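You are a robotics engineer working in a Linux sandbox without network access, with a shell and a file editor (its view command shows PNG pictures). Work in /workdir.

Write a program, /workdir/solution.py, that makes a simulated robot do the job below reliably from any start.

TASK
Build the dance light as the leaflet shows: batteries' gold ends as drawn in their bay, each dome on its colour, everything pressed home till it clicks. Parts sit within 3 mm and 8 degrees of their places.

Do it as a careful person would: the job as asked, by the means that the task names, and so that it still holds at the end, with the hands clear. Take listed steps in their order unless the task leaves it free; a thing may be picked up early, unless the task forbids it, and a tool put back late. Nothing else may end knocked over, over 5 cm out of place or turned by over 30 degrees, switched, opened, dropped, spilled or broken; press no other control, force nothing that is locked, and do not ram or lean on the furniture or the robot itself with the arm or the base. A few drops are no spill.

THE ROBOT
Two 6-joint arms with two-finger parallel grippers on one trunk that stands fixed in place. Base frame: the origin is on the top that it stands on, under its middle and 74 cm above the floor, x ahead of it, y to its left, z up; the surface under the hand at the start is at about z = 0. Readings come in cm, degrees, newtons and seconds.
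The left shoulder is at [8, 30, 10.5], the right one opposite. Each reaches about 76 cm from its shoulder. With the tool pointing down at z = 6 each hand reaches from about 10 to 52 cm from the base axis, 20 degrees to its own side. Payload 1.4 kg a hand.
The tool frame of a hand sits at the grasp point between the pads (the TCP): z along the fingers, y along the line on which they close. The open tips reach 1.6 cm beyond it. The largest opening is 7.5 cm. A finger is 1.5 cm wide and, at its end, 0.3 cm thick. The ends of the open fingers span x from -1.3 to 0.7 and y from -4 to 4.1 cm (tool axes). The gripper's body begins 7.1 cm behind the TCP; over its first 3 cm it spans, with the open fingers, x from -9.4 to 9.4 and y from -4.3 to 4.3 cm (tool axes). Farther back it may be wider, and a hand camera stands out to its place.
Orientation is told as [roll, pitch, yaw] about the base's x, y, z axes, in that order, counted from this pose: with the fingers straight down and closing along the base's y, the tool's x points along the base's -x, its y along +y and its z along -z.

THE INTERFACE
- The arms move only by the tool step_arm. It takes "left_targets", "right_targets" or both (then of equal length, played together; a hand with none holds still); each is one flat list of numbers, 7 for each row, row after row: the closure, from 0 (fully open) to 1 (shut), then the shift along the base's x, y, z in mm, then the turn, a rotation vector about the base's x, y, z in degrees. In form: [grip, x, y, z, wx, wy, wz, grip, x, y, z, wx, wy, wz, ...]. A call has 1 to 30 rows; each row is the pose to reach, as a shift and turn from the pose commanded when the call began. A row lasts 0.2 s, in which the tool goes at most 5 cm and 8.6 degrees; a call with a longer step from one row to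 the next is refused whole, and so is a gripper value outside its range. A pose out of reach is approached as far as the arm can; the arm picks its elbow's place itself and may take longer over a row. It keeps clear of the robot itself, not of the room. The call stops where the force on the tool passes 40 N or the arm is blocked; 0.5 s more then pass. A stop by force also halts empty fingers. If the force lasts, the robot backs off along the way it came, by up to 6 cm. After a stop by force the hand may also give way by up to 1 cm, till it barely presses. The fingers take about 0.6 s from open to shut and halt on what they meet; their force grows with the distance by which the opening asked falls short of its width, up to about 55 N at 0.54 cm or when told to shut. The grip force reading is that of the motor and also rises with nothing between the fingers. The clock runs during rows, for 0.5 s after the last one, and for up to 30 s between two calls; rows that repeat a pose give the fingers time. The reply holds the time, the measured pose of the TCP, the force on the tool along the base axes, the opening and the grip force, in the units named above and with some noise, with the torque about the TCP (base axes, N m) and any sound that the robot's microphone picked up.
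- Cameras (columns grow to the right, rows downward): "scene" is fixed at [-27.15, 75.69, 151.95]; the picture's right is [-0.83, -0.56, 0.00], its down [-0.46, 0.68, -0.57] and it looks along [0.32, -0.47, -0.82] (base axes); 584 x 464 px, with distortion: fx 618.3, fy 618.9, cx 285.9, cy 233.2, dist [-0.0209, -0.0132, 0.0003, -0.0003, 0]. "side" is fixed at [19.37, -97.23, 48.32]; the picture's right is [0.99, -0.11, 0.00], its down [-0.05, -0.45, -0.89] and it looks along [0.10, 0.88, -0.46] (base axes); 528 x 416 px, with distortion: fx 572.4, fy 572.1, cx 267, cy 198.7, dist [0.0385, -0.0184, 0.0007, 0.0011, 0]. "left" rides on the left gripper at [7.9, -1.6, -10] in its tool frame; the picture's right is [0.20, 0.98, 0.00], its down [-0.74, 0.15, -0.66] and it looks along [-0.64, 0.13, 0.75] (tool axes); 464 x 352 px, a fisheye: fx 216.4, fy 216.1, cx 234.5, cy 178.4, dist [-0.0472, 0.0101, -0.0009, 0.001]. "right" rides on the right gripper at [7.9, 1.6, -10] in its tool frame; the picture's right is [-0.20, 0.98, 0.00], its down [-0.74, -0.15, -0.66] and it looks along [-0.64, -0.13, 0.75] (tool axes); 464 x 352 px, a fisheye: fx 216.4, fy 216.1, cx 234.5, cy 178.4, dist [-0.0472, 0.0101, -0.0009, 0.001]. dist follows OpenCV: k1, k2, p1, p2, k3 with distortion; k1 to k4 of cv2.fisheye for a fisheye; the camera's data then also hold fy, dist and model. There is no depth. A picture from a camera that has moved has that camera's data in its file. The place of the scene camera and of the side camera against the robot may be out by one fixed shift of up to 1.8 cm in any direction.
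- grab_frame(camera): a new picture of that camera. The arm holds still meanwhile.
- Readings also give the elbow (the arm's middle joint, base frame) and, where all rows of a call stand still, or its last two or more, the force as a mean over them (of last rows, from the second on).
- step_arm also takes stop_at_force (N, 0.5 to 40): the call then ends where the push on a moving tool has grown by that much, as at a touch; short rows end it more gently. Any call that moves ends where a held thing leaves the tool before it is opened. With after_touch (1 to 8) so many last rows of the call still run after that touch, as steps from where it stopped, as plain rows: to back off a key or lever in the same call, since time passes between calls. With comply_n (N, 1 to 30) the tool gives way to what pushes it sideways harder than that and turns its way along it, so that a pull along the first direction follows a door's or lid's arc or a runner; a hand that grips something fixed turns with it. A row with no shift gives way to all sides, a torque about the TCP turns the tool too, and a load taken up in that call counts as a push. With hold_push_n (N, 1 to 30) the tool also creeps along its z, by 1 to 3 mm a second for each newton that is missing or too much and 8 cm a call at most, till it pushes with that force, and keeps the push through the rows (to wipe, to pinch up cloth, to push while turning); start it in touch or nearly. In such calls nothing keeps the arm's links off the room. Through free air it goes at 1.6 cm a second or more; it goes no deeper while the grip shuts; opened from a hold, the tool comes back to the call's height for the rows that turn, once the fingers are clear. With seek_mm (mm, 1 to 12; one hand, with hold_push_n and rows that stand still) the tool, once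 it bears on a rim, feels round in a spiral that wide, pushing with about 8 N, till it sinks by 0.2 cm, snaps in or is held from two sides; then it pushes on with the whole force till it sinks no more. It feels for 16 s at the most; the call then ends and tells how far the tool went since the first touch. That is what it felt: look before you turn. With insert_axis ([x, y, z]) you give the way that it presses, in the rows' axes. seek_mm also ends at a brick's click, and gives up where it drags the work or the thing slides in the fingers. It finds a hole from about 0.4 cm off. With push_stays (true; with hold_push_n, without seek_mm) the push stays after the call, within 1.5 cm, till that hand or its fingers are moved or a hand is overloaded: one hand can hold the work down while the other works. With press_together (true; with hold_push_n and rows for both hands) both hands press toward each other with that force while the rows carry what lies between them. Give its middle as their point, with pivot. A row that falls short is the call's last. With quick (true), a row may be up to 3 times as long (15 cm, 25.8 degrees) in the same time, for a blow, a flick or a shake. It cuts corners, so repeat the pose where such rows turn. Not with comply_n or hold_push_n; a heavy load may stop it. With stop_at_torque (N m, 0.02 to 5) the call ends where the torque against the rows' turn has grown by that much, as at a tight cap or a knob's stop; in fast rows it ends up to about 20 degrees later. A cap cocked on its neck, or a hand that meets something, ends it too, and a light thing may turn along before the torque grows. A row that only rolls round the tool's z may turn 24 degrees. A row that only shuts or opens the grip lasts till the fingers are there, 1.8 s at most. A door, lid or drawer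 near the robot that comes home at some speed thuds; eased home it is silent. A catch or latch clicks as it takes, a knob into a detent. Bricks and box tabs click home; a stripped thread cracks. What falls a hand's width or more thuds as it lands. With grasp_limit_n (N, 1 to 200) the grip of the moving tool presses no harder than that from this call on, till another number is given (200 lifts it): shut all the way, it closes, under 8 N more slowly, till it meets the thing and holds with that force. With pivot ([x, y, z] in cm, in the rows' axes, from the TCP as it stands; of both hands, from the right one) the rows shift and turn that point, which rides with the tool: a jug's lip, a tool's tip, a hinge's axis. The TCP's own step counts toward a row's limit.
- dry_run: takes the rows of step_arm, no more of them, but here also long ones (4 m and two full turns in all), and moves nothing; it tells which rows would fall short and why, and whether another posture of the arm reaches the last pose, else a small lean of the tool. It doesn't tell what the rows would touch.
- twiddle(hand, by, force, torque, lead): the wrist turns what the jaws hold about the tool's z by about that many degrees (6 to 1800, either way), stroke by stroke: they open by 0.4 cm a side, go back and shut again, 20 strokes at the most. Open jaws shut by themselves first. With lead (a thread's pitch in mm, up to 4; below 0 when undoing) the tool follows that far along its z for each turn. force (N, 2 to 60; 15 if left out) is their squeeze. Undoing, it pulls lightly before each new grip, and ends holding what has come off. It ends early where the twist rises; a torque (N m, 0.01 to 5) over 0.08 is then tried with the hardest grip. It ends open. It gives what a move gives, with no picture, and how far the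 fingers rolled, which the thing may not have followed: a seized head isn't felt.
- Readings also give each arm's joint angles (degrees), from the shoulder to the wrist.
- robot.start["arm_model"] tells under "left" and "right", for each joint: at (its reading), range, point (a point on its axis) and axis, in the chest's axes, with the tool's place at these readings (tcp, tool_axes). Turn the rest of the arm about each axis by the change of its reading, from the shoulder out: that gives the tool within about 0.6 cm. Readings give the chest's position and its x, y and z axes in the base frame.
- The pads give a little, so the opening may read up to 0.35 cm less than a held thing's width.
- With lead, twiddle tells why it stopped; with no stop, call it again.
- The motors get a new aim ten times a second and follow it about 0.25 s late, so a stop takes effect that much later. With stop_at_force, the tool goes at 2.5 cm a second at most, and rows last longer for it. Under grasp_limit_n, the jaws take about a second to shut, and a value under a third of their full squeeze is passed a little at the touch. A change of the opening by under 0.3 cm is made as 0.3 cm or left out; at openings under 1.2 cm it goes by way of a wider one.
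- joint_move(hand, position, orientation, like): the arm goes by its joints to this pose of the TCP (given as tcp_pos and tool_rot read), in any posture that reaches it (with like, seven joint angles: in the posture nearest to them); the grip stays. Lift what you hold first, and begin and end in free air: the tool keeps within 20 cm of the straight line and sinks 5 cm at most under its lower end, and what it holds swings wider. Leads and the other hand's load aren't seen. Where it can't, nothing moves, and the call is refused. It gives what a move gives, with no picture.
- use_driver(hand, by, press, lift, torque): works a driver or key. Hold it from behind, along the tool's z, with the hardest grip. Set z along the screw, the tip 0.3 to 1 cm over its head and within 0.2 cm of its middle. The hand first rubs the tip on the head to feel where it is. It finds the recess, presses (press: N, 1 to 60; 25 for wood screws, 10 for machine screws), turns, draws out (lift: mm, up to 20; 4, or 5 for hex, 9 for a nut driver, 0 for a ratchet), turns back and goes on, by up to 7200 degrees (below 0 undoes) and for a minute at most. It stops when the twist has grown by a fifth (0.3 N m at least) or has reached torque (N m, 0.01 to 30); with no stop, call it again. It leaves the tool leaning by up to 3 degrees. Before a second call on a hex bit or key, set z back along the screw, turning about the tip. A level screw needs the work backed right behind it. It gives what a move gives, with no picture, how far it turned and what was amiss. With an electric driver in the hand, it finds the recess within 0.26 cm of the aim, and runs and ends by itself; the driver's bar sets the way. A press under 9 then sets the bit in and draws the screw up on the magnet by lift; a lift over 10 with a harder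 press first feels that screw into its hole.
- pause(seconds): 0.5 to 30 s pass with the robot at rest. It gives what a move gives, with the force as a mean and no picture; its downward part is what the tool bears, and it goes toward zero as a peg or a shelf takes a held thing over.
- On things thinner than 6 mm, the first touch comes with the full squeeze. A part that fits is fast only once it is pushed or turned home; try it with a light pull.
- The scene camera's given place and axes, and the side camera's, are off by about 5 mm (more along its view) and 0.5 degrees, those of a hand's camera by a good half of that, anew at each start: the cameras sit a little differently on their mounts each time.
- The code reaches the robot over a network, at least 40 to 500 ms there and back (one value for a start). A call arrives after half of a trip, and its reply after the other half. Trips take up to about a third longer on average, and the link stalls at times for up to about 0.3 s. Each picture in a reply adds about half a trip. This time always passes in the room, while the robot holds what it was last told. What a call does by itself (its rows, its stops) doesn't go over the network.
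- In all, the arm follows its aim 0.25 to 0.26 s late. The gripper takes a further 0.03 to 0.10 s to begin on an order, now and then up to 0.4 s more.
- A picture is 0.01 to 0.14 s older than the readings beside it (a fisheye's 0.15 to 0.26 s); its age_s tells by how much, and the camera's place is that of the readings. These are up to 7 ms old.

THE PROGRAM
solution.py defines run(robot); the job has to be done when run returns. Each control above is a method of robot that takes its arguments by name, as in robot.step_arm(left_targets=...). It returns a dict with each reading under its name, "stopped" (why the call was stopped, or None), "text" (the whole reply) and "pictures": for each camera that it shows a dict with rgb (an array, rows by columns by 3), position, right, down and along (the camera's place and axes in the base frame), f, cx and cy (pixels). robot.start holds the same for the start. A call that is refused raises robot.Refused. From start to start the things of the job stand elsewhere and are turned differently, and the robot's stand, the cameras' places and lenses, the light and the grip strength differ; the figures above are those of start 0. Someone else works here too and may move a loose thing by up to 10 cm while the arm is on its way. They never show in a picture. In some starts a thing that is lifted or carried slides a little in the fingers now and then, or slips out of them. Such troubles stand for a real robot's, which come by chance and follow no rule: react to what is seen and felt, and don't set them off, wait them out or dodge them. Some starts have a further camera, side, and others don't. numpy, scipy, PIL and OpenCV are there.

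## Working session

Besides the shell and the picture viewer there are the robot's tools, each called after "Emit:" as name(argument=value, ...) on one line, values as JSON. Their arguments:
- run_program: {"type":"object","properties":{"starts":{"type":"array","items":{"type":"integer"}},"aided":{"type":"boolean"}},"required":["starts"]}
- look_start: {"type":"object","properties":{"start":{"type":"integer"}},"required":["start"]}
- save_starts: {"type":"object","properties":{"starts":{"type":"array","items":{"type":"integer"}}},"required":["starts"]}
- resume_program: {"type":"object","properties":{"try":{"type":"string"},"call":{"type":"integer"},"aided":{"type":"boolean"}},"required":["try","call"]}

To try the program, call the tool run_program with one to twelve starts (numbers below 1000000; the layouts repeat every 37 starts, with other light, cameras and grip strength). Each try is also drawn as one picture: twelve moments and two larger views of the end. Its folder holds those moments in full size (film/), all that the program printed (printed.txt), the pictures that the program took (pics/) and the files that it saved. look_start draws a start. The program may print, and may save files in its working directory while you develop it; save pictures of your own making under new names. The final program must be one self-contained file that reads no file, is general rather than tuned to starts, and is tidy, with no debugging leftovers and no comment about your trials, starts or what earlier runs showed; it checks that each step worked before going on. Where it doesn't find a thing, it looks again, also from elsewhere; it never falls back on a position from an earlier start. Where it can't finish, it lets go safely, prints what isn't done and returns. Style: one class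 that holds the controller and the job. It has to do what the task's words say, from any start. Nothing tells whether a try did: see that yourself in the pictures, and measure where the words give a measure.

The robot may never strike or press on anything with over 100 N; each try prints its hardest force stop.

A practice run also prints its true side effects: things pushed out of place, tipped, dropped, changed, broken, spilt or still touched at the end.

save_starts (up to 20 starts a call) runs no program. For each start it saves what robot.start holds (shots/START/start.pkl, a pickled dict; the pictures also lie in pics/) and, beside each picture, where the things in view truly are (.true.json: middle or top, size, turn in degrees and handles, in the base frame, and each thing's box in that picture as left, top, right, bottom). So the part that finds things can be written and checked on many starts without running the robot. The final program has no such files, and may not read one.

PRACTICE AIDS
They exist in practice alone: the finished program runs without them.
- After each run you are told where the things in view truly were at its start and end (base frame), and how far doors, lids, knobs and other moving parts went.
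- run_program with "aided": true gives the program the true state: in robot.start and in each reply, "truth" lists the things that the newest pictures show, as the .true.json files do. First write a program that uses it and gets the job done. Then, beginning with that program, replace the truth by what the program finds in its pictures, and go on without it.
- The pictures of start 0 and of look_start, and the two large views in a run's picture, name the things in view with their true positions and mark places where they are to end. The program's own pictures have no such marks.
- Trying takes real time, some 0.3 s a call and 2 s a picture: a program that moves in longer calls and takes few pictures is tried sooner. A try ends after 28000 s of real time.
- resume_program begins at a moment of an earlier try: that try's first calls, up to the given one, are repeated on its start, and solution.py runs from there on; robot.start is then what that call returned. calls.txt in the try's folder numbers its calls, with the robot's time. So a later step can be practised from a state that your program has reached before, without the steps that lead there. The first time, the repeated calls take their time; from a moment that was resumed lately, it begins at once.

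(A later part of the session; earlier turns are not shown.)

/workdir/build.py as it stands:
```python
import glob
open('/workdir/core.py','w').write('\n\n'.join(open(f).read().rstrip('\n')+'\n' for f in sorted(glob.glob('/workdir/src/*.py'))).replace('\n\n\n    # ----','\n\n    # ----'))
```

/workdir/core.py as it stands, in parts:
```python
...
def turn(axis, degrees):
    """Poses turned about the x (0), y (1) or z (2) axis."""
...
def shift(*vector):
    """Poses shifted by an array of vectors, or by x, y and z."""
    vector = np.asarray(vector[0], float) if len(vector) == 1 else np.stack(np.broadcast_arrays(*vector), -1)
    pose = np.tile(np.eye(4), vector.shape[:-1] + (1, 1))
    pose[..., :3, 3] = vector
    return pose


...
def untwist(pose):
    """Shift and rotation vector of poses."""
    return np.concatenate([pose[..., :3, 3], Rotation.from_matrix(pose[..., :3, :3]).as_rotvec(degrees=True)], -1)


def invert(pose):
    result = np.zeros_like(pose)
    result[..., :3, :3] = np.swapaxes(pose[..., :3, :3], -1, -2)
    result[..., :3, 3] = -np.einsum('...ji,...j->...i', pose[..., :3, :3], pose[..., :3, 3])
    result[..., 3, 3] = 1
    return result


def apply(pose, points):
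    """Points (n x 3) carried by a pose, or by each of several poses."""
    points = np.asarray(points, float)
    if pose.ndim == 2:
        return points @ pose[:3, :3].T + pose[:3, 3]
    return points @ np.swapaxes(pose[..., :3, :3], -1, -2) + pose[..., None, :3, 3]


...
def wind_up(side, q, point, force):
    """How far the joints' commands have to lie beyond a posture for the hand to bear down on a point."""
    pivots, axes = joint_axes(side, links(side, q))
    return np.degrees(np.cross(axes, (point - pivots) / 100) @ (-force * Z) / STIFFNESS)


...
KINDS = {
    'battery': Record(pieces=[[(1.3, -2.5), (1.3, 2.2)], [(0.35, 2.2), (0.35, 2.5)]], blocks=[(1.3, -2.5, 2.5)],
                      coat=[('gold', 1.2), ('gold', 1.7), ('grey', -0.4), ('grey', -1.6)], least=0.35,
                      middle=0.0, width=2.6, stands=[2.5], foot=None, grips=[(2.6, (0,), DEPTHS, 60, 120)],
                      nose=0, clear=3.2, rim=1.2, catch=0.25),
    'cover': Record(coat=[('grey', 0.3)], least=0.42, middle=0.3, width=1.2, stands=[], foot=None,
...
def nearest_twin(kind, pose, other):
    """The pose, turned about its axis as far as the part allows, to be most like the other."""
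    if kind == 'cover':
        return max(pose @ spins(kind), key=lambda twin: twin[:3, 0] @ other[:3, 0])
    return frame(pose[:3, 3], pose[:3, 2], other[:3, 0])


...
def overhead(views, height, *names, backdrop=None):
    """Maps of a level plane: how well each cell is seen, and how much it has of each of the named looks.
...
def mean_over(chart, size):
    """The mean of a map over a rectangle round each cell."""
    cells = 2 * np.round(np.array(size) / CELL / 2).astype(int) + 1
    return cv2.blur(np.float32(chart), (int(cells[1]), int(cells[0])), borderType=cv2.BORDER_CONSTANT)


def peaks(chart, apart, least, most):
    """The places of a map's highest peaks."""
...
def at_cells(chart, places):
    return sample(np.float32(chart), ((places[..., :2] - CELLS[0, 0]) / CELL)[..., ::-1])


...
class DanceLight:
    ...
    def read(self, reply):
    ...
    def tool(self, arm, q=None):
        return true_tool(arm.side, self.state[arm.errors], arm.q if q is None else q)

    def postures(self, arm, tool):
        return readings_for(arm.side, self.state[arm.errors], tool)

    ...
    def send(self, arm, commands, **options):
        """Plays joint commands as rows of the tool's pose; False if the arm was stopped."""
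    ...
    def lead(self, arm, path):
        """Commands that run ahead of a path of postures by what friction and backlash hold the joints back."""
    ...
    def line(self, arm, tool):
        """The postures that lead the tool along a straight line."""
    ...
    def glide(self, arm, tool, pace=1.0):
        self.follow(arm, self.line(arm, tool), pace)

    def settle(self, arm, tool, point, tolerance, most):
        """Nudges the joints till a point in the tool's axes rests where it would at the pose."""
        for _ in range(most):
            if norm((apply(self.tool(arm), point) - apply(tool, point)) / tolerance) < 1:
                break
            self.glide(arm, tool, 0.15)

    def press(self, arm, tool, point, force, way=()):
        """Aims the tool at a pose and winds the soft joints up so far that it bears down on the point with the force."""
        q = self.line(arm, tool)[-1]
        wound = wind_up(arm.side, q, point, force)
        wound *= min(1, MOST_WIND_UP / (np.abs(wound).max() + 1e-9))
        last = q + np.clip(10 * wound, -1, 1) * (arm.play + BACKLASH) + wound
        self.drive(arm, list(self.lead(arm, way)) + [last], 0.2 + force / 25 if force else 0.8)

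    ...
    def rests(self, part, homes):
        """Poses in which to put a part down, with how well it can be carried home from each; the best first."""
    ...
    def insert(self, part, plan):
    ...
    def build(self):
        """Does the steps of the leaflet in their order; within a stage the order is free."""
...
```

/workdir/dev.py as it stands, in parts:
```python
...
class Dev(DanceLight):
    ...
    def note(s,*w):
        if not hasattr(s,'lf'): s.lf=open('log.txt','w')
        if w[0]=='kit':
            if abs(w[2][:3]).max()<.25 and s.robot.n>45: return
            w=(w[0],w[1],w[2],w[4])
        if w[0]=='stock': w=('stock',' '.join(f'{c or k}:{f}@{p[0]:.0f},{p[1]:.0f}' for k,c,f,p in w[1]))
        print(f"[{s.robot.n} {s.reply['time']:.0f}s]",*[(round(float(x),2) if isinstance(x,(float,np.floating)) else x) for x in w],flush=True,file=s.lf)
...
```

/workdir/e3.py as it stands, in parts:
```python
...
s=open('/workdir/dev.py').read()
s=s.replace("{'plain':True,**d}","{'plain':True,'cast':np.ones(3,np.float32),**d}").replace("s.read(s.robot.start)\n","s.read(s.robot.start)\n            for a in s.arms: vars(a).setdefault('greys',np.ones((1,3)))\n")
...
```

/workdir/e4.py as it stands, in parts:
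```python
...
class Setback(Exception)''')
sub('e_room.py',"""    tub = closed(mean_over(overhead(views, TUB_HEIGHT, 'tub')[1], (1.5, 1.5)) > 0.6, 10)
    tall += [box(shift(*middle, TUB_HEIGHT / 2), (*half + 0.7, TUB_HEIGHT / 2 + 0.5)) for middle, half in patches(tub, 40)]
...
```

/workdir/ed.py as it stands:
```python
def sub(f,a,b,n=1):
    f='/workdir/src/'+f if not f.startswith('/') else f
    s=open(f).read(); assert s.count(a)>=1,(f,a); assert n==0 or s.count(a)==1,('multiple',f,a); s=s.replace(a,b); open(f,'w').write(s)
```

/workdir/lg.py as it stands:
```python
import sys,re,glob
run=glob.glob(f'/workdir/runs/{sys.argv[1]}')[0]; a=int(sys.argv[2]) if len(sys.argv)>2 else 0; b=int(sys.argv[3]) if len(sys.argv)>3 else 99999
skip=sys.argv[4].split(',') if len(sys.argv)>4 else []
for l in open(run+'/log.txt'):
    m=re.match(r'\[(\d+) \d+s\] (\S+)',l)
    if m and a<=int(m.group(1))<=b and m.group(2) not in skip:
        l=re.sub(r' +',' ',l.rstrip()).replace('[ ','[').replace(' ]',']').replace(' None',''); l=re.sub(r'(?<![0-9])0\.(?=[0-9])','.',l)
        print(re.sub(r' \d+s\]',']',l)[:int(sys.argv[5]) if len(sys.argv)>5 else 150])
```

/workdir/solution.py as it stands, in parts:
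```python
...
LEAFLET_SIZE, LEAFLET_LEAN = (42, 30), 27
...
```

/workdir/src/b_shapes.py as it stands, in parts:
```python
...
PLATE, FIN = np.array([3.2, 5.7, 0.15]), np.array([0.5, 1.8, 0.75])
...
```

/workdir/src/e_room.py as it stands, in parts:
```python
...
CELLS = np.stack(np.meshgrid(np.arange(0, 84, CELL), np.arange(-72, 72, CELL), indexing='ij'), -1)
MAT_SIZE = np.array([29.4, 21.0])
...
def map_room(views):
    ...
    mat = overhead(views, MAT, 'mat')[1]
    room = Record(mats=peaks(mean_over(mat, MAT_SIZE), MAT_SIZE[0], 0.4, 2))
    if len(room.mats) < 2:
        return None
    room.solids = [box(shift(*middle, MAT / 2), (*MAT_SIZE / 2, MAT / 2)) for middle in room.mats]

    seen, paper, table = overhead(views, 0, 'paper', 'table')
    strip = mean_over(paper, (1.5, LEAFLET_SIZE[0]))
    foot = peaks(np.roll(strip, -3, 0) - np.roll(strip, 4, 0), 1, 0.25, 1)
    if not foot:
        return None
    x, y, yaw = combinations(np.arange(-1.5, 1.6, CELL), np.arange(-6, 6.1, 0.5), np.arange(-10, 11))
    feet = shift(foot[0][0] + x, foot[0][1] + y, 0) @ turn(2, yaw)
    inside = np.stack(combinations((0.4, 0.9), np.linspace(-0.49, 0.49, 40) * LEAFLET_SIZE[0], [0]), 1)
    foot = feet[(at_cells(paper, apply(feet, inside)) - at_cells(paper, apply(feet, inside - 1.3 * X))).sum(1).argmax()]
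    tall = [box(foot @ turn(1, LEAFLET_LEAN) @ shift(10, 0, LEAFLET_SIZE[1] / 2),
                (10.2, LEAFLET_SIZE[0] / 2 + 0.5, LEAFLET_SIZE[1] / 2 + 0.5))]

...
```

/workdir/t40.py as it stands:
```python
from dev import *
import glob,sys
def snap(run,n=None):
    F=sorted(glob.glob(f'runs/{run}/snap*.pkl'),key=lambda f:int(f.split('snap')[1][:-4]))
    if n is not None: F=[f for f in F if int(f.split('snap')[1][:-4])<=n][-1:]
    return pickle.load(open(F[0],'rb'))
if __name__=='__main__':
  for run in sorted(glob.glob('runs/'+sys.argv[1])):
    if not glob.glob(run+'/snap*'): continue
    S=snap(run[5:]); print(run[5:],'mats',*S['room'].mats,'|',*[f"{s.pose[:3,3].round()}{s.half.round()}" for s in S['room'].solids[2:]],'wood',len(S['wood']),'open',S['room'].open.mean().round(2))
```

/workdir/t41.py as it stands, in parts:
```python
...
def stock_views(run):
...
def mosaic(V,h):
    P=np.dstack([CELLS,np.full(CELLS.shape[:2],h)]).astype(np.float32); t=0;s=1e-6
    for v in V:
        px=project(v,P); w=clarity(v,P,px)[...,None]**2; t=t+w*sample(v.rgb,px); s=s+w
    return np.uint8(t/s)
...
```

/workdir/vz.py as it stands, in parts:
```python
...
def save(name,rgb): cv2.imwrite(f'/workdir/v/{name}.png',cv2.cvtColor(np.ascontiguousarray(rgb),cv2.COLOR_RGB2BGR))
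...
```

```bash
cd /workdir; cat > t47.py <<'EOF'
from t41 import *
rows=[]
for run in sys.argv[1:]:
    V,S=stock_views(run)
    g=lambda a: np.uint8(np.dstack([np.clip(a,0,1)]*3)*255)
    seen,paper,table=overhead(V,0,'paper','table')
    strip = mean_over(paper, (1.5, LEAFLET_SIZE[0])); c=np.roll(strip, -3, 0) - np.roll(strip, 4, 0)
    print(run,[(p,at_cells(c,p).round(2)) for p in peaks(c,15,.1,3)])
    rows.append(np.hstack([x[::-1,::-1][:190,70:510] for x in (mosaic(V,0),g(paper),g(table))]))
Image.fromarray(np.vstack(rows)).save('v/a.png')
EOF
python3 t47.py 027_start26 027_start10 027_start34 026_start30 && echo ok
```

```text
027_start26 [(array([72.25, 54.  ]), np.float32(0.42)), (array([47.25, 12.5 ]), np.float32(0.39)), (array([72., 69.]), np.float32(0.37))]
027_start10 [(array([53., -5.]), np.float32(0.78)), (array([53., 10.]), np.float32(0.55)), (array([ 53., -20.]), np.float32(0.48))]
027_start34 [(array([54.25, 13.  ]), np.float32(0.81)), (array([54.25, 28.  ]), np.float32(0.56)), (array([0.75, 4.5 ]), np.float32(0.49))]
026_start30 [(array([53.75, 16.  ]), np.float32(0.75)), (array([53.75, 31.  ]), np.float32(0.53)), (array([53.75,  1.  ]), np.float32(0.48))]
ok
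```

View /workdir/v/a.png

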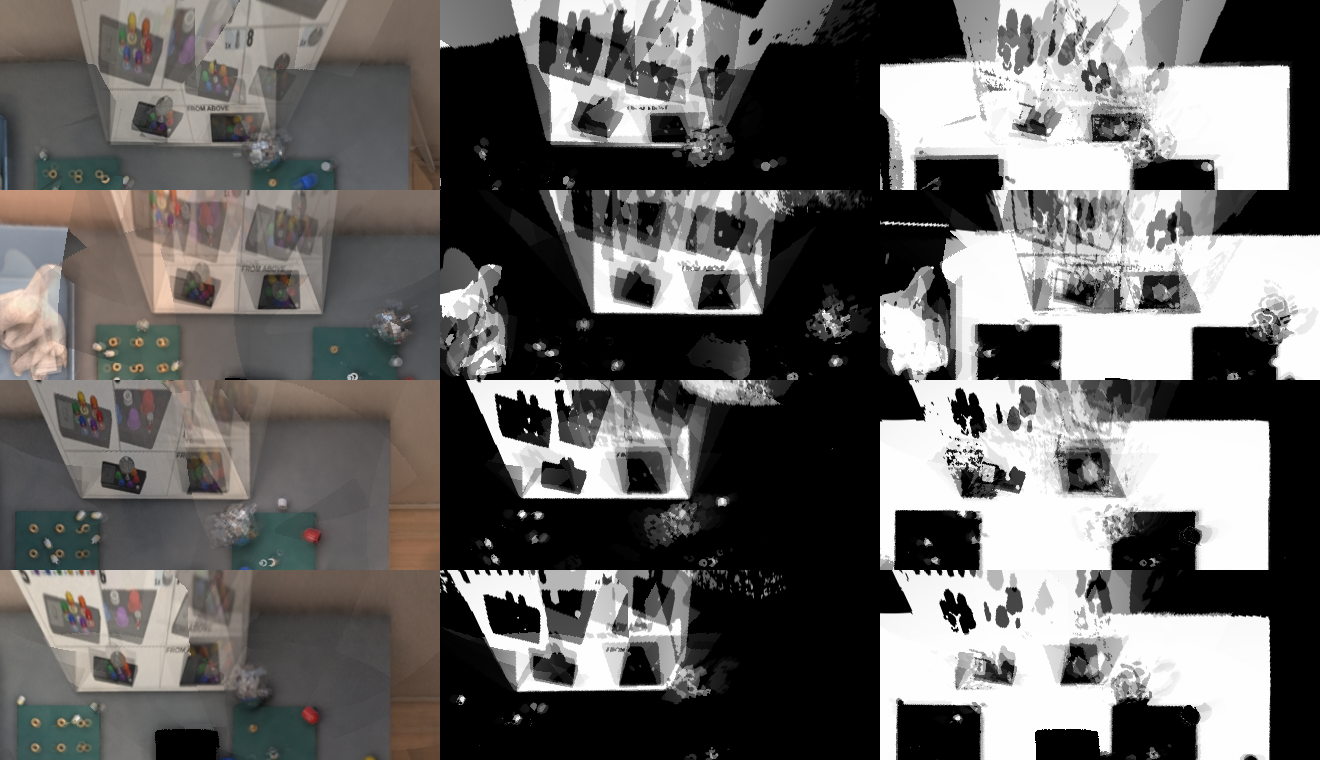

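```bash
cd /workdir; cat > e5.py <<'EOF'
from ed import sub
sub('e_room.py',"""    foot = peaks(np.roll(strip, -3, 0) - np.roll(strip, 4, 0), 1, 0.25, 1)
""","""    behind_mats = np.abs(CELLS[..., 0] - room.mats[0][0] - MAT_SIZE[0] / 2) < MAT_SIZE[0] / 2
    foot = peaks((np.roll(strip, -3, 0) - np.roll(strip, 4, 0)) * behind_mats, 1, 0.25, 1)
""")
EOF
python3 e5.py; python3 build.py
cat > solution.py <<'EOF'
import sys
sys.path.insert(0,'/workdir')
from dev import *
class Done(Exception): pass
class E(Dev):
    def scrub(s,arm,tool,point,radius,spin,force,n=24):
        k=np.arange(1,n+1); size=np.minimum(k/10,1)*np.minimum((n-k)/3,1); a=np.radians(36*k)
        tools=shift(radius*size*np.cos(a),radius*size*np.sin(a),0)@shift(point)@turn(2,spin*np.minimum((n-k)/3,1)*np.sin(2.3*a))@shift(-point)@tool
        q=s.postures(arm,tools)
        s.send(arm,s.lead(arm,q)+wind_up(arm.side,q[0],point,force))
    def peck(s,arm,goal,tool):
        part=arm.held; kind=KINDS[part.kind]; nose,mouth=apply(part.grasp,kind.nose*Z),apply(goal,kind.nose*Z)
        def miss(): 
            m=untwist(invert(goal)@nearest_twin(part.kind,goal,goal)@invert(nearest_twin(part.kind,goal,s.tool(arm)@part.grasp))@s.tool(arm)@part.grasp)
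            return np.r_[apply(s.tool(arm),nose)-mouth,m[5]]
        s.glide(arm,shift(0,0,kind.clear+.4)@tool,.4)
        rng=np.random.default_rng(1)
        for i in range(9):
          off=rng.normal(0,.13,2)*(i>0); yaw=rng.normal(0,.8)*(i>0)
          for name,(r,sp,f) in dict(a=(.35,2,2),b=(.6,3,2),c=(.35,3,5),d=(.6,3,5),e=(.15,4,2)).items():
            seated=shift(*off,0)@shift(mouth)@turn(2,yaw)@shift(-mouth)@tool
            hover=shift(0,0,kind.rim+.35)@seated
            s.glide(arm,hover,.3)
            s.press(arm,seated,mouth,2,s.line(arm,shift(0,0,kind.rim-.2)@seated)); m0=miss()
            if m0[2]>.2:
                s.scrub(arm,seated,mouth,r,sp,f)
            s.note('trial',i,name,off,yaw,m0,miss(),arm.force,s.clicked)
            if s.clicked: raise Done
            s.glide(arm,shift(0,0,.8)@s.tool(arm),.3)
        raise Done
def run(robot):
    d=E(robot); d.resume=('027_start34',139)
    try: d.build()
    except Done: pass
EOF
```

```text
(no output)
```

Emit:
resume_program(try="027_start34", call=139)

```text
start 34: the program ran to its end; ended at 309 s after 24 calls; force stops 0; side effects: lamp lid is still touched; picture: runs/028_start34/film.png
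truly, at the start (base frame, cm): dance light base middle [23.8, 12.6, 2.6], turned -71.0 degrees; battery middle [25.5, 38.2, 2.1], turned -90.0 degrees; battery middle [25.5, 32.6, 2.1], turned -90.0 degrees; battery cover middle [28.0, 46.0, 1.7], turned -90.0 degrees; led bulb middle [43.1, 30.0, 1.5], turned -43.0 degrees; led bulb middle [30.2, 33.0, 1.5], turned 96.0 degrees; led bulb middle [38.1, 41.2, 1.5], turned 32.0 degrees; led bulb middle [42.0, 42.9, 1.5], turned -156.0 degrees; led bulb middle [48.6, 31.3, 1.5], turned 95.0 degrees; led bulb middle [48.6, 35.1, 1.5], turned 144.0 degrees; red dome middle [44.0, -24.2, 2.2], turned -31.0 degrees; orange dome middle [17.2, -21.5, 1.4], turned -37.0 degrees; yellow dome middle [33.4, -27.9, 1.4], turned -95.0 degrees; green dome middle [9.1, -12.3, 1.4], turned -178.0 degrees; blue dome middle [34.5, -6.7, 2.2], turned -41.0 degrees; purple dome middle [25.0, -10.3, 2.2], turned 105.0 degrees
truly, at the end (base frame, cm): dance light base middle [23.8, 12.6, 2.6], turned -71.0 degrees; battery middle [23.6, 21.1, 2.1], turned -71.0 degrees; battery middle [18.8, 19.4, 2.1], turned -71.0 degrees; battery cover middle [21.2, 20.3, 4.6], turned -71.0 degrees; led bulb middle [43.0, 29.8, 1.5], turned -130.0 degrees; led bulb middle [32.9, 41.1, 1.5], turned -77.0 degrees; led bulb middle [38.0, 41.4, 1.5], turned 119.0 degrees; led bulb middle [41.9, 43.1, 1.5], turned 116.0 degrees; led bulb middle [48.4, 31.3, 1.5], turned -178.0 degrees; led bulb middle [48.5, 34.9, 1.5], turned -127.0 degrees; red dome middle [44.0, -24.2, 2.2], turned -31.0 degrees; orange dome middle [17.2, -21.5, 1.4], turned -37.0 degrees; yellow dome middle [33.4, -27.9, 1.4], turned -95.0 degrees; green dome middle [9.1, -12.3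, 1.4], turned -178.0 degrees; blue dome middle [34.5, -6.7, 2.2], turned -41.0 degrees; speed wheel middle [52.0, -16.4, 1.0], turned -89.0 degrees
```

```bash
cd /workdir; python3 lg.py 028_start34 0 999 kit 150; tail -2 runs/028_start34/calls.txt
```

```text
[2] ===== cover [-8.15 0. 3.6] [28.75 46.08 .74]
[7] inspect 2 [.08 -.05 -.04] [-.01 -.01 1.] .89 .89
[7] plan left True 11.13 1.2 [.01 .01 -1.] [0. 0. -1.] [21.39 -8.28 128.48 63.25 89.26 41.71]
[11] hover [.11 .04 .04] .82 -.0
[14] shut 1.1 [-.08 -0. .93]
[21] held [-.06 -.02 .04] .3 .89 1.1
[24] trial 0 a [0. 0.] .0 [.01 .09 .07 -.05] [.01 .09 .07 -.05] [-1.2 -.8 6.2] True
162 307.3 s step_arm
163 309.0 s step_arm
```

```bash
cd /workdir; sed -i 's/        rng=np.random.default_rng(1)/        rng=np.random.default_rng(1); s.clicked=False/; s/for i in range(9):/for i in range(1,10):/' solution.py
```

```text
(no output)
```

Emit:
resume_program(try="027_start34", call=139)

```text
start 34: the program ran to its end; ended at 571 s after 127 calls; force stops 0; side effects: lamp lid is still touched; picture: runs/029_start34/film.png
truly, at the start (base frame, cm): dance light base middle [23.8, 12.6, 2.6], turned -71.0 degrees; battery middle [25.5, 38.2, 2.1], turned -90.0 degrees; battery middle [25.5, 32.6, 2.1], turned -90.0 degrees; battery cover middle [28.0, 46.0, 1.7], turned -90.0 degrees; led bulb middle [43.1, 30.0, 1.5], turned -43.0 degrees; led bulb middle [30.2, 33.0, 1.5], turned 96.0 degrees; led bulb middle [38.1, 41.2, 1.5], turned 32.0 degrees; led bulb middle [42.0, 42.9, 1.5], turned -156.0 degrees; led bulb middle [48.6, 31.3, 1.5], turned 95.0 degrees; led bulb middle [48.6, 35.1, 1.5], turned 144.0 degrees; red dome middle [44.0, -24.2, 2.2], turned -31.0 degrees; orange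 dome middle [17.2, -21.5, 1.4], turned -37.0 degrees; yellow dome middle [33.4, -27.9, 1.4], turned -95.0 degrees; green dome middle [9.1, -12.3, 1.4], turned -178.0 degrees; blue dome middle [34.5, -6.7, 2.2], turned -41.0 degrees; purple dome middle [25.0, -10.3, 2.2], turned 105.0 degrees
truly, at the end (base frame, cm): dance light base middle [23.9, 12.6, 2.6], turned -71.0 degrees; battery middle [23.7, 21.1, 2.1], turned -71.0 degrees; battery middle [18.9, 19.5, 2.1], turned -71.0 degrees; battery cover middle [21.3, 20.3, 4.5], turned -72.0 degrees; led bulb middle [43.0, 29.8, 1.5], turned -130.0 degrees; led bulb middle [32.9, 41.1, 1.5], turned -77.0 degrees; led bulb middle [38.0, 41.4, 1.5], turned 119.0 degrees; led bulb middle [41.9, 43.1, 1.5], turned 116.0 degrees; led bulb middle [48.4, 31.3, 1.5], turned -178.0 degrees; led bulb middle [48.5, 34.9, 1.5], turned -127.0 degrees; red dome middle [44.0, -24.2, 2.2], turned -31.0 degrees; orange dome middle [17.2, -21.5, 1.4], turned -37.0 degrees; yellow dome middle [33.4, -27.9, 1.4], turned -95.0 degrees; green dome middle [9.1, -12.3, 1.4], turned -178.0 degrees; blue dome middle [34.5, -6.7, 2.2], turned -41.0 degrees; purple dome middle [25.0, -10.3, 2.2], turned 105.0 degrees
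```

```bash
cd /workdir; python3 lg.py 029_start34 20 999 kit 150
```

```text
[21] held [.02 .01 .03] .4 .88 1.1
[25] trial 1 a [.04 .11] .26 [.23 .07 .37 .32] [.17 .06 .22 .01] [-1.4 1.4 4.1] False
[29] trial 1 b [.04 .11] .26 [.01 .1 .4 .34] [.1 .11 .1 -.23] [-1.9 .5 4.] False
[33] trial 1 c [.04 .11] .26 [.1 .13 .42 .59] [.04 .06 .09 -.09] [-1.5 1.2 6.4] False
[37] trial 1 d [.04 .11] .26 [.07 .1 .42 .2] [.07 .04 .06 -.33] [-1. .8 6.8] False
[41] trial 1 e [.04 .11] .26 [.08 .09 .38 .26] [.05 -.13 .3 0.] [-2. .9 4.] False
[45] trial 2 a [-.17 .12] .36 [-.16 .23 .39 .73] [-.21 .07 .4 .31] [-1.7 .6 4.8] False
[49] trial 2 b [-.17 .12] .36 [-.09 .11 .39 .32] [.13 -.26 .28 -.14] [-1. 1.9 3.9] False
[53] trial 2 c [-.17 .12] .36 [-.22 .19 .41 .73] [.11 -.23 .27 .33] [-1.2 .9 5.2] False
[57] trial 2 d [-.17 .12] .36 [-.3 .17 .35 .43] [.12 -.31 .26 .09] [-1.4 1.4 7.7] False
[61] trial 2 e [-.17 .12] .36 [-.18 .2 .4 .42] [-.42 .2 .42 .68] [-2.4 1.1 6.5] False
[65] trial 3 a [-.07 .08] .29 [-.16 .14 .38 .37] [-.24 .05 .31 -.32] [-.3 .5 4.1] False
[69] trial 3 b [-.07 .08] .29 [-.1 .06 .44 .35] [-.36 -.18 .29 .03] [-.3 2.1 2.5] False
[73] trial 3 c [-.07 .08] .29 [-.06 .12 .4 .3] [-.18 .37 .33 -.2] [-1.7 1. 8.2] False
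[77] trial 3 d [-.07 .08] .29 [0. .09 .39 .16] [.02 .05 .08 -.11] [-.6 1.2 5.6] False
[81] trial 3 e [-.07 .08] .29 [-.02 .07 .4 .53] [.11 -.19 .28 .11] [-2.5 1.8 4.5] False
[85] trial 4 a [.04 0.] .44 [.01 .05 .33 .58] [-.23 -.06 .29 -.18] [0. 1.5 3.2] False
[89] trial 4 b [.04 0.] .44 [-.03 .01 .29 .46] [.31 -.13 .37 .1] [-.6 2.7 5.2] False
[93] trial 4 c [.04 0.] .44 [.12 -.07 .33 .43] [.18 -.41 .24 .19] [-2.1 1.4 6.3] False
[97] trial 4 d [.04 0.] .44 [.02 -.03 .35 .53] [-.01 -.04 .08 -.18] [-1.4 1.9 5.6] False
[100] trial 4 e [.04 0.] .44 [.02 .05 .05 .36] [.02 .05 .05 .36] [.7 -.6 8.7] False
[104] trial 5 a [-.1 -.02] -.39 [-.02 0. .37 -.39] [-.06 -.01 .09 -.46] [-.6 2. 2.5] False
[107] trial 5 b [-.1 -.02] -.39 [-0. -.03 .07 -.38] [-0. -.03 .07 -.38] [.8 .4 6.7] False
[110] trial 5 c [-.1 -.02] -.39 [-.01 .06 .04 -.29] [-.01 .06 .04 -.29] [.3 .4 7.7] False
[113] trial 5 d [-.1 -.02] -.39 [-.03 .02 .06 -.37] [-.03 .02 .06 -.37] [-1.3 1. 6.] False
[116] trial 5 e [-.1 -.02] -.39 [-.02 .02 .05 -.39] [-.02 .02 .05 -.39] [.1 .1 5.8] False
[119] trial 6 a [.08 .01] -.23 [-.01 .04 .04 -.42] [-.01 .04 .04 -.42] [.2 .1 6.5] False
[123] trial 6 b [.08 .01] -.23 [.21 0. .39 .02] [-.03 -.05 .08 -.49] [-1.6 1.5 3.1] False
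[127] trial 6 c [.08 .01] -.23 [.04 -.05 .34 -.3] [-.02 .01 -.03 -1.02] [-.5 1.5 3.3] True
```

```bash
cd /workdir; python3 - <<'EOF'
s=open('solution.py').read()
a=s.index("    def scrub"); b=s.index("    def peck")
s=s[:a]+'''    def hook(s,arm,tool,goal,inset,over,force,wig):
        corner=goal@shift(PLATE[0],PLATE[1],0)
        # inward shift, height, share of tilt, yaw
        K=np.array([(inset,.9,1,0),(inset,.45,1,0),(inset,.2,1,0),(inset,0,1,0),(inset,0,1,0),(0,0,1,0),(-over/2,0,1,0),(-over,0,1,0),(-over,0,1,wig),(-over,0,.8,-wig),(-over,0,.6,wig),(-over,0,.4,-wig),(-over,0,.2,wig/2),(-over,0,0,-wig/2),(-over,0,0,wig),(-over,0,0,0),(-over,0,0,-wig),(-over/2,0,0,0),(0,0,0,0),(0,0,0,0)])
        tools=corner@shift(-K[:,0],-K[:,0],K[:,1])@turn(0,-2.7*K[:,2])@turn(1,4.8*K[:,2])@turn(2,K[:,3])@invert(corner)@tool
        s.glide(arm,tools[0],.3); s.settle(arm,tools[0],apply(invert(tool),corner[:3,3]),[.1,.1,.25],2)
        q=s.postures(arm,tools[1:])
        s.send(arm,s.lead(arm,q)+np.minimum(np.arange(len(q))/3,1)[:,None]*wind_up(arm.side,q[0],goal[:3,3],force))
'''+s[b:]
a=s.index("          off=rng"); b=s.index("            s.note('trial'")
s=s[:a]+'''          off=rng.normal(0,.11,2)*(i>0); yaw=rng.normal(0,.7)*(i>0)
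          for name,par in dict(a=(.3,.4,2,0),b=(.3,.7,2,0),c=(.3,.5,2,1.5),d=(.3,.5,4,1.5)).items():
            seated=shift(*off,0)@shift(mouth)@turn(2,yaw)@shift(-mouth)@tool
            s.hook(arm,seated,shift(*off,0)@goal@turn(2,yaw),*par); m0=''
'''+s[b:]
s=s.replace("range(1,10)","range(1,11)")
open('solution.py','w').write(s)
EOF
```

```text
(no output)
```

Emit:
resume_program(try="027_start34", call=139)

```text
start 34: the program ran to its end; ended at 678 s after 184 calls; force stops 0; side effects: lamp lid is still touched; picture: runs/030_start34/film.png
truly, at the start (base frame, cm): dance light base middle [23.8, 12.6, 2.6], turned -71.0 degrees; battery middle [25.5, 38.2, 2.1], turned -90.0 degrees; battery middle [25.5, 32.6, 2.1], turned -90.0 degrees; battery cover middle [28.0, 46.0, 1.7], turned -90.0 degrees; led bulb middle [43.1, 30.0, 1.5], turned -43.0 degrees; led bulb middle [30.2, 33.0, 1.5], turned 96.0 degrees; led bulb middle [38.1, 41.2, 1.5], turned 32.0 degrees; led bulb middle [42.0, 42.9, 1.5], turned -156.0 degrees; led bulb middle [48.6, 31.3, 1.5], turned 95.0 degrees; led bulb middle [48.6, 35.1, 1.5], turned 144.0 degrees; red dome middle [44.0, -24.2, 2.2], turned -31.0 degrees; orange dome middle [17.2, -21.5, 1.4], turned -37.0 degrees; yellow dome middle [33.4, -27.9, 1.4], turned -95.0 degrees; green dome middle [9.1, -12.3, 1.4], turned -178.0 degrees; blue dome middle [34.5, -6.7, 2.2], turned -41.0 degrees; purple dome middle [25.0, -10.3, 2.2], turned 105.0 degrees
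truly, at the end (base frame, cm): dance light base middle [23.9, 12.6, 2.6], turned -71.0 degrees; battery middle [23.7, 21.1, 2.1], turned -71.0 degrees; battery middle [18.9, 19.4, 2.1], turned -71.0 degrees; battery cover middle [21.2, 20.3, 5.4], turned -71.0 degrees; led bulb middle [43.0, 29.8, 1.5], turned -130.0 degrees; led bulb middle [32.9, 41.1, 1.5], turned -77.0 degrees; led bulb middle [38.0, 41.4, 1.5], turned 119.0 degrees; led bulb middle [41.9, 43.1, 1.5], turned 116.0 degrees; led bulb middle [48.4, 31.3, 1.5], turned -178.0 degrees; led bulb middle [48.5, 34.9, 1.5], turned -127.0 degrees; red dome middle [44.0, -24.2, 2.2], turned -31.0 degrees; orange dome middle [17.2, -21.5, 1.4], turned -37.0 degrees; yellow dome middle [33.4, -27.9, 1.4], turned -95.0 degrees; green dome middle [9.1, -12.3, 1.4], turned -178.0 degrees; blue dome middle [34.5, -6.7, 2.2], turned -41.0 degrees; purple dome middle [25.0, -10.3, 2.2], turned 105.0 degrees
```

```bash
cd /workdir; python3 lg.py 030_start34 20 999 kit 150
```

```text
[21] held [-.06 -.02 .05] .61 .89 1.1
[24] trial 1 a [.04 .09] .23 [0. .03 .14 .01] [1.3 -2.9 2.3] False
[28] trial 1 b [.04 .09] .23 [-.14 .17 .4 .01] [2.8 -1. 4.9] False
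[32] trial 1 c [.04 .09] .23 [-.06 .03 .11 .02] [1.4 -1.6 2.2] False
[35] trial 1 d [.04 .09] .23 [-.01 0. .13 -.39] [1.8 -.4 6.7] False
[38] trial 2 a [-.14 .1] .31 [-.09 .01 .17 .22] [2.7 -1.3 2.6] False
[41] trial 2 b [-.14 .1] .31 [-.05 .05 .15 .12] [2.8 -.9 4.1] False
[44] trial 2 c [-.14 .1] .31 [-.08 .04 .15 .02] [2.2 -1.1 2.8] False
[47] trial 2 d [-.14 .1] .31 [-.02 .04 .17 .13] [1.2 -1.5 4.2] False
[51] trial 3 a [-.06 .06] .26 [-.07 .06 .14 .03] [1. -1.9 3.2] False
[54] trial 3 b [-.06 .06] .26 [-.04 .04 .22 .12] [2.9 -1. 2.9] False
[58] trial 3 c [-.06 .06] .26 [-.25 .01 .44 -.08] [2.5 -.6 6.3] False
[62] trial 3 d [-.06 .06] .26 [.06 .01 .09 .13] [1.2 -1.4 5.5] False
[66] trial 4 a [.03 0.] .38 [0. .04 .09 .11] [1.8 -1. 3.8] False
[70] trial 4 b [.03 0.] .38 [0. .02 .11 .12] [1.6 -1.5 3.1] False
[74] trial 4 c [.03 0.] .38 [-.01 .02 .13 .02] [1.4 -1.2 2.9] False
[78] trial 4 d [.03 0.] .38 [.03 -0. .11 .43] [1. -1.4 5.8] False
[81] trial 5 a [-.08 -.02] -.34 [-.21 .02 .45 -.58] [0. -1.9 4.] False
[85] trial 5 b [-.08 -.02] -.34 [-0. .06 .11 -.67] [1.8 -1.3 2.5] False
[89] trial 5 c [-.08 -.02] -.34 [-.16 -.03 .39 -.38] [3. -1.6 5.8] False
[94] trial 5 d [-.08 -.02] -.34 [.01 .03 .07 -.67] [1.1 -1.7 5.1] False
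[98] trial 6 a [.07 0.] -.2 [.01 .07 .11 -.28] [1.6 -1.1 2.1] False
[103] trial 6 b [.07 0.] -.2 [.03 .04 .08 -.38] [1.3 -1.4 2.6] False
[107] trial 6 c [.07 0.] -.2 [-.02 .03 .11 -.28] [1. -.1 3.4] False
[112] trial 6 d [.07 0.] -.2 [.02 -.04 .1 -.38] [2.5 -.2 4.6] False
[117] trial 7 a [-.09 -.03] .01 [.01 .05 .11 -.27] [1.3 -2.1 3.4] False
[121] trial 7 b [-.09 -.03] .01 [-.02 .05 .13 -.07] [1.4 -1.5 .8] False
[125] trial 7 c [-.09 -.03] .01 [-.04 0. .11 -.27] [2.5 -.4 4.] False
[130] trial 7 d [-.09 -.03] .01 [.03 .06 .1 -.27] [1.8 -1.7 4.9] False
[134] trial 8 a [-.03 .14] .7 [.02 .16 .49 .73] [2.3 -1.9 4.3] False
[139] trial 8 b [-.03 .14] .7 [-.27 .25 .42 .61] [2.3 -1.2 6.5] False
[142] trial 8 c [-.03 .14] .7 [-.17 .24 .39 .71] [2. -1. 6.8] False
[147] trial 8 d [-.03 .14] .7 [-.06 .17 .42 .53] [4.4 -.6 8.5] False
[152] trial 9 a [-.3 -.21] -.12 [-.4 -.05 .41 -.28] [2. -.6 5.8] False
[157] trial 9 b [-.3 -.21] -.12 [-.46 -.11 .35 -.39] [2.4 -.1 4.7] False
[162] trial 9 c [-.3 -.21] -.12 [-.41 -.15 .39 -.09] [2.2 -1.9 5.9] False
[166] trial 9 d [-.3 -.21] -.12 [-.3 -.09 .42 .02] [1.8 -1.2 5.6] False
[170] trial 10 a [-.05 .02] .15 [.04 .05 .08 .03] [1.2 -1.7 2.5] False
[175] trial 10 b [-.05 .02] .15 [.01 .03 .09 -.18] [1.4 -.9 2.6] False
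[179] trial 10 c [-.05 .02] .15 [-.01 .02 .11 -.07] [2.1 -.7 2.8] False
[183] trial 10 d [-.05 .02] .15 [.05 .02 .1 .03] [1.4 -.4 3.8] False
```

```bash
cd /workdir && wc -l src/*.py && ls runs | tail -40
```

```text
   232 src/a_geometry.py
   218 src/b_shapes.py
   195 src/c_kitvision.py
   254 src/d_partvision.py
   183 src/e_room.py
   399 src/k_control.py
   107 src/m_plan.py
   280 src/n_handle.py
    92 src/p_job.py
  1960 total
011_start32
011_start34
011_start35
011_start5
011_start7
011_start8
012_start0
013_start0
014_start0
015_start0
016_start0
017_start0
018_start0
019_start0
020_start0
021_start0
022_start0
023_start0
024_start0
024_start19
024_start30
024_start34
024_start35
024_start7
025_start0
026_start19
026_start30
026_start34
026_start35
026_start5
026_start7
027_start10
027_start2
027_start26
027_start27
027_start34
027_start7
028_start34
029_start34
030_start34
```

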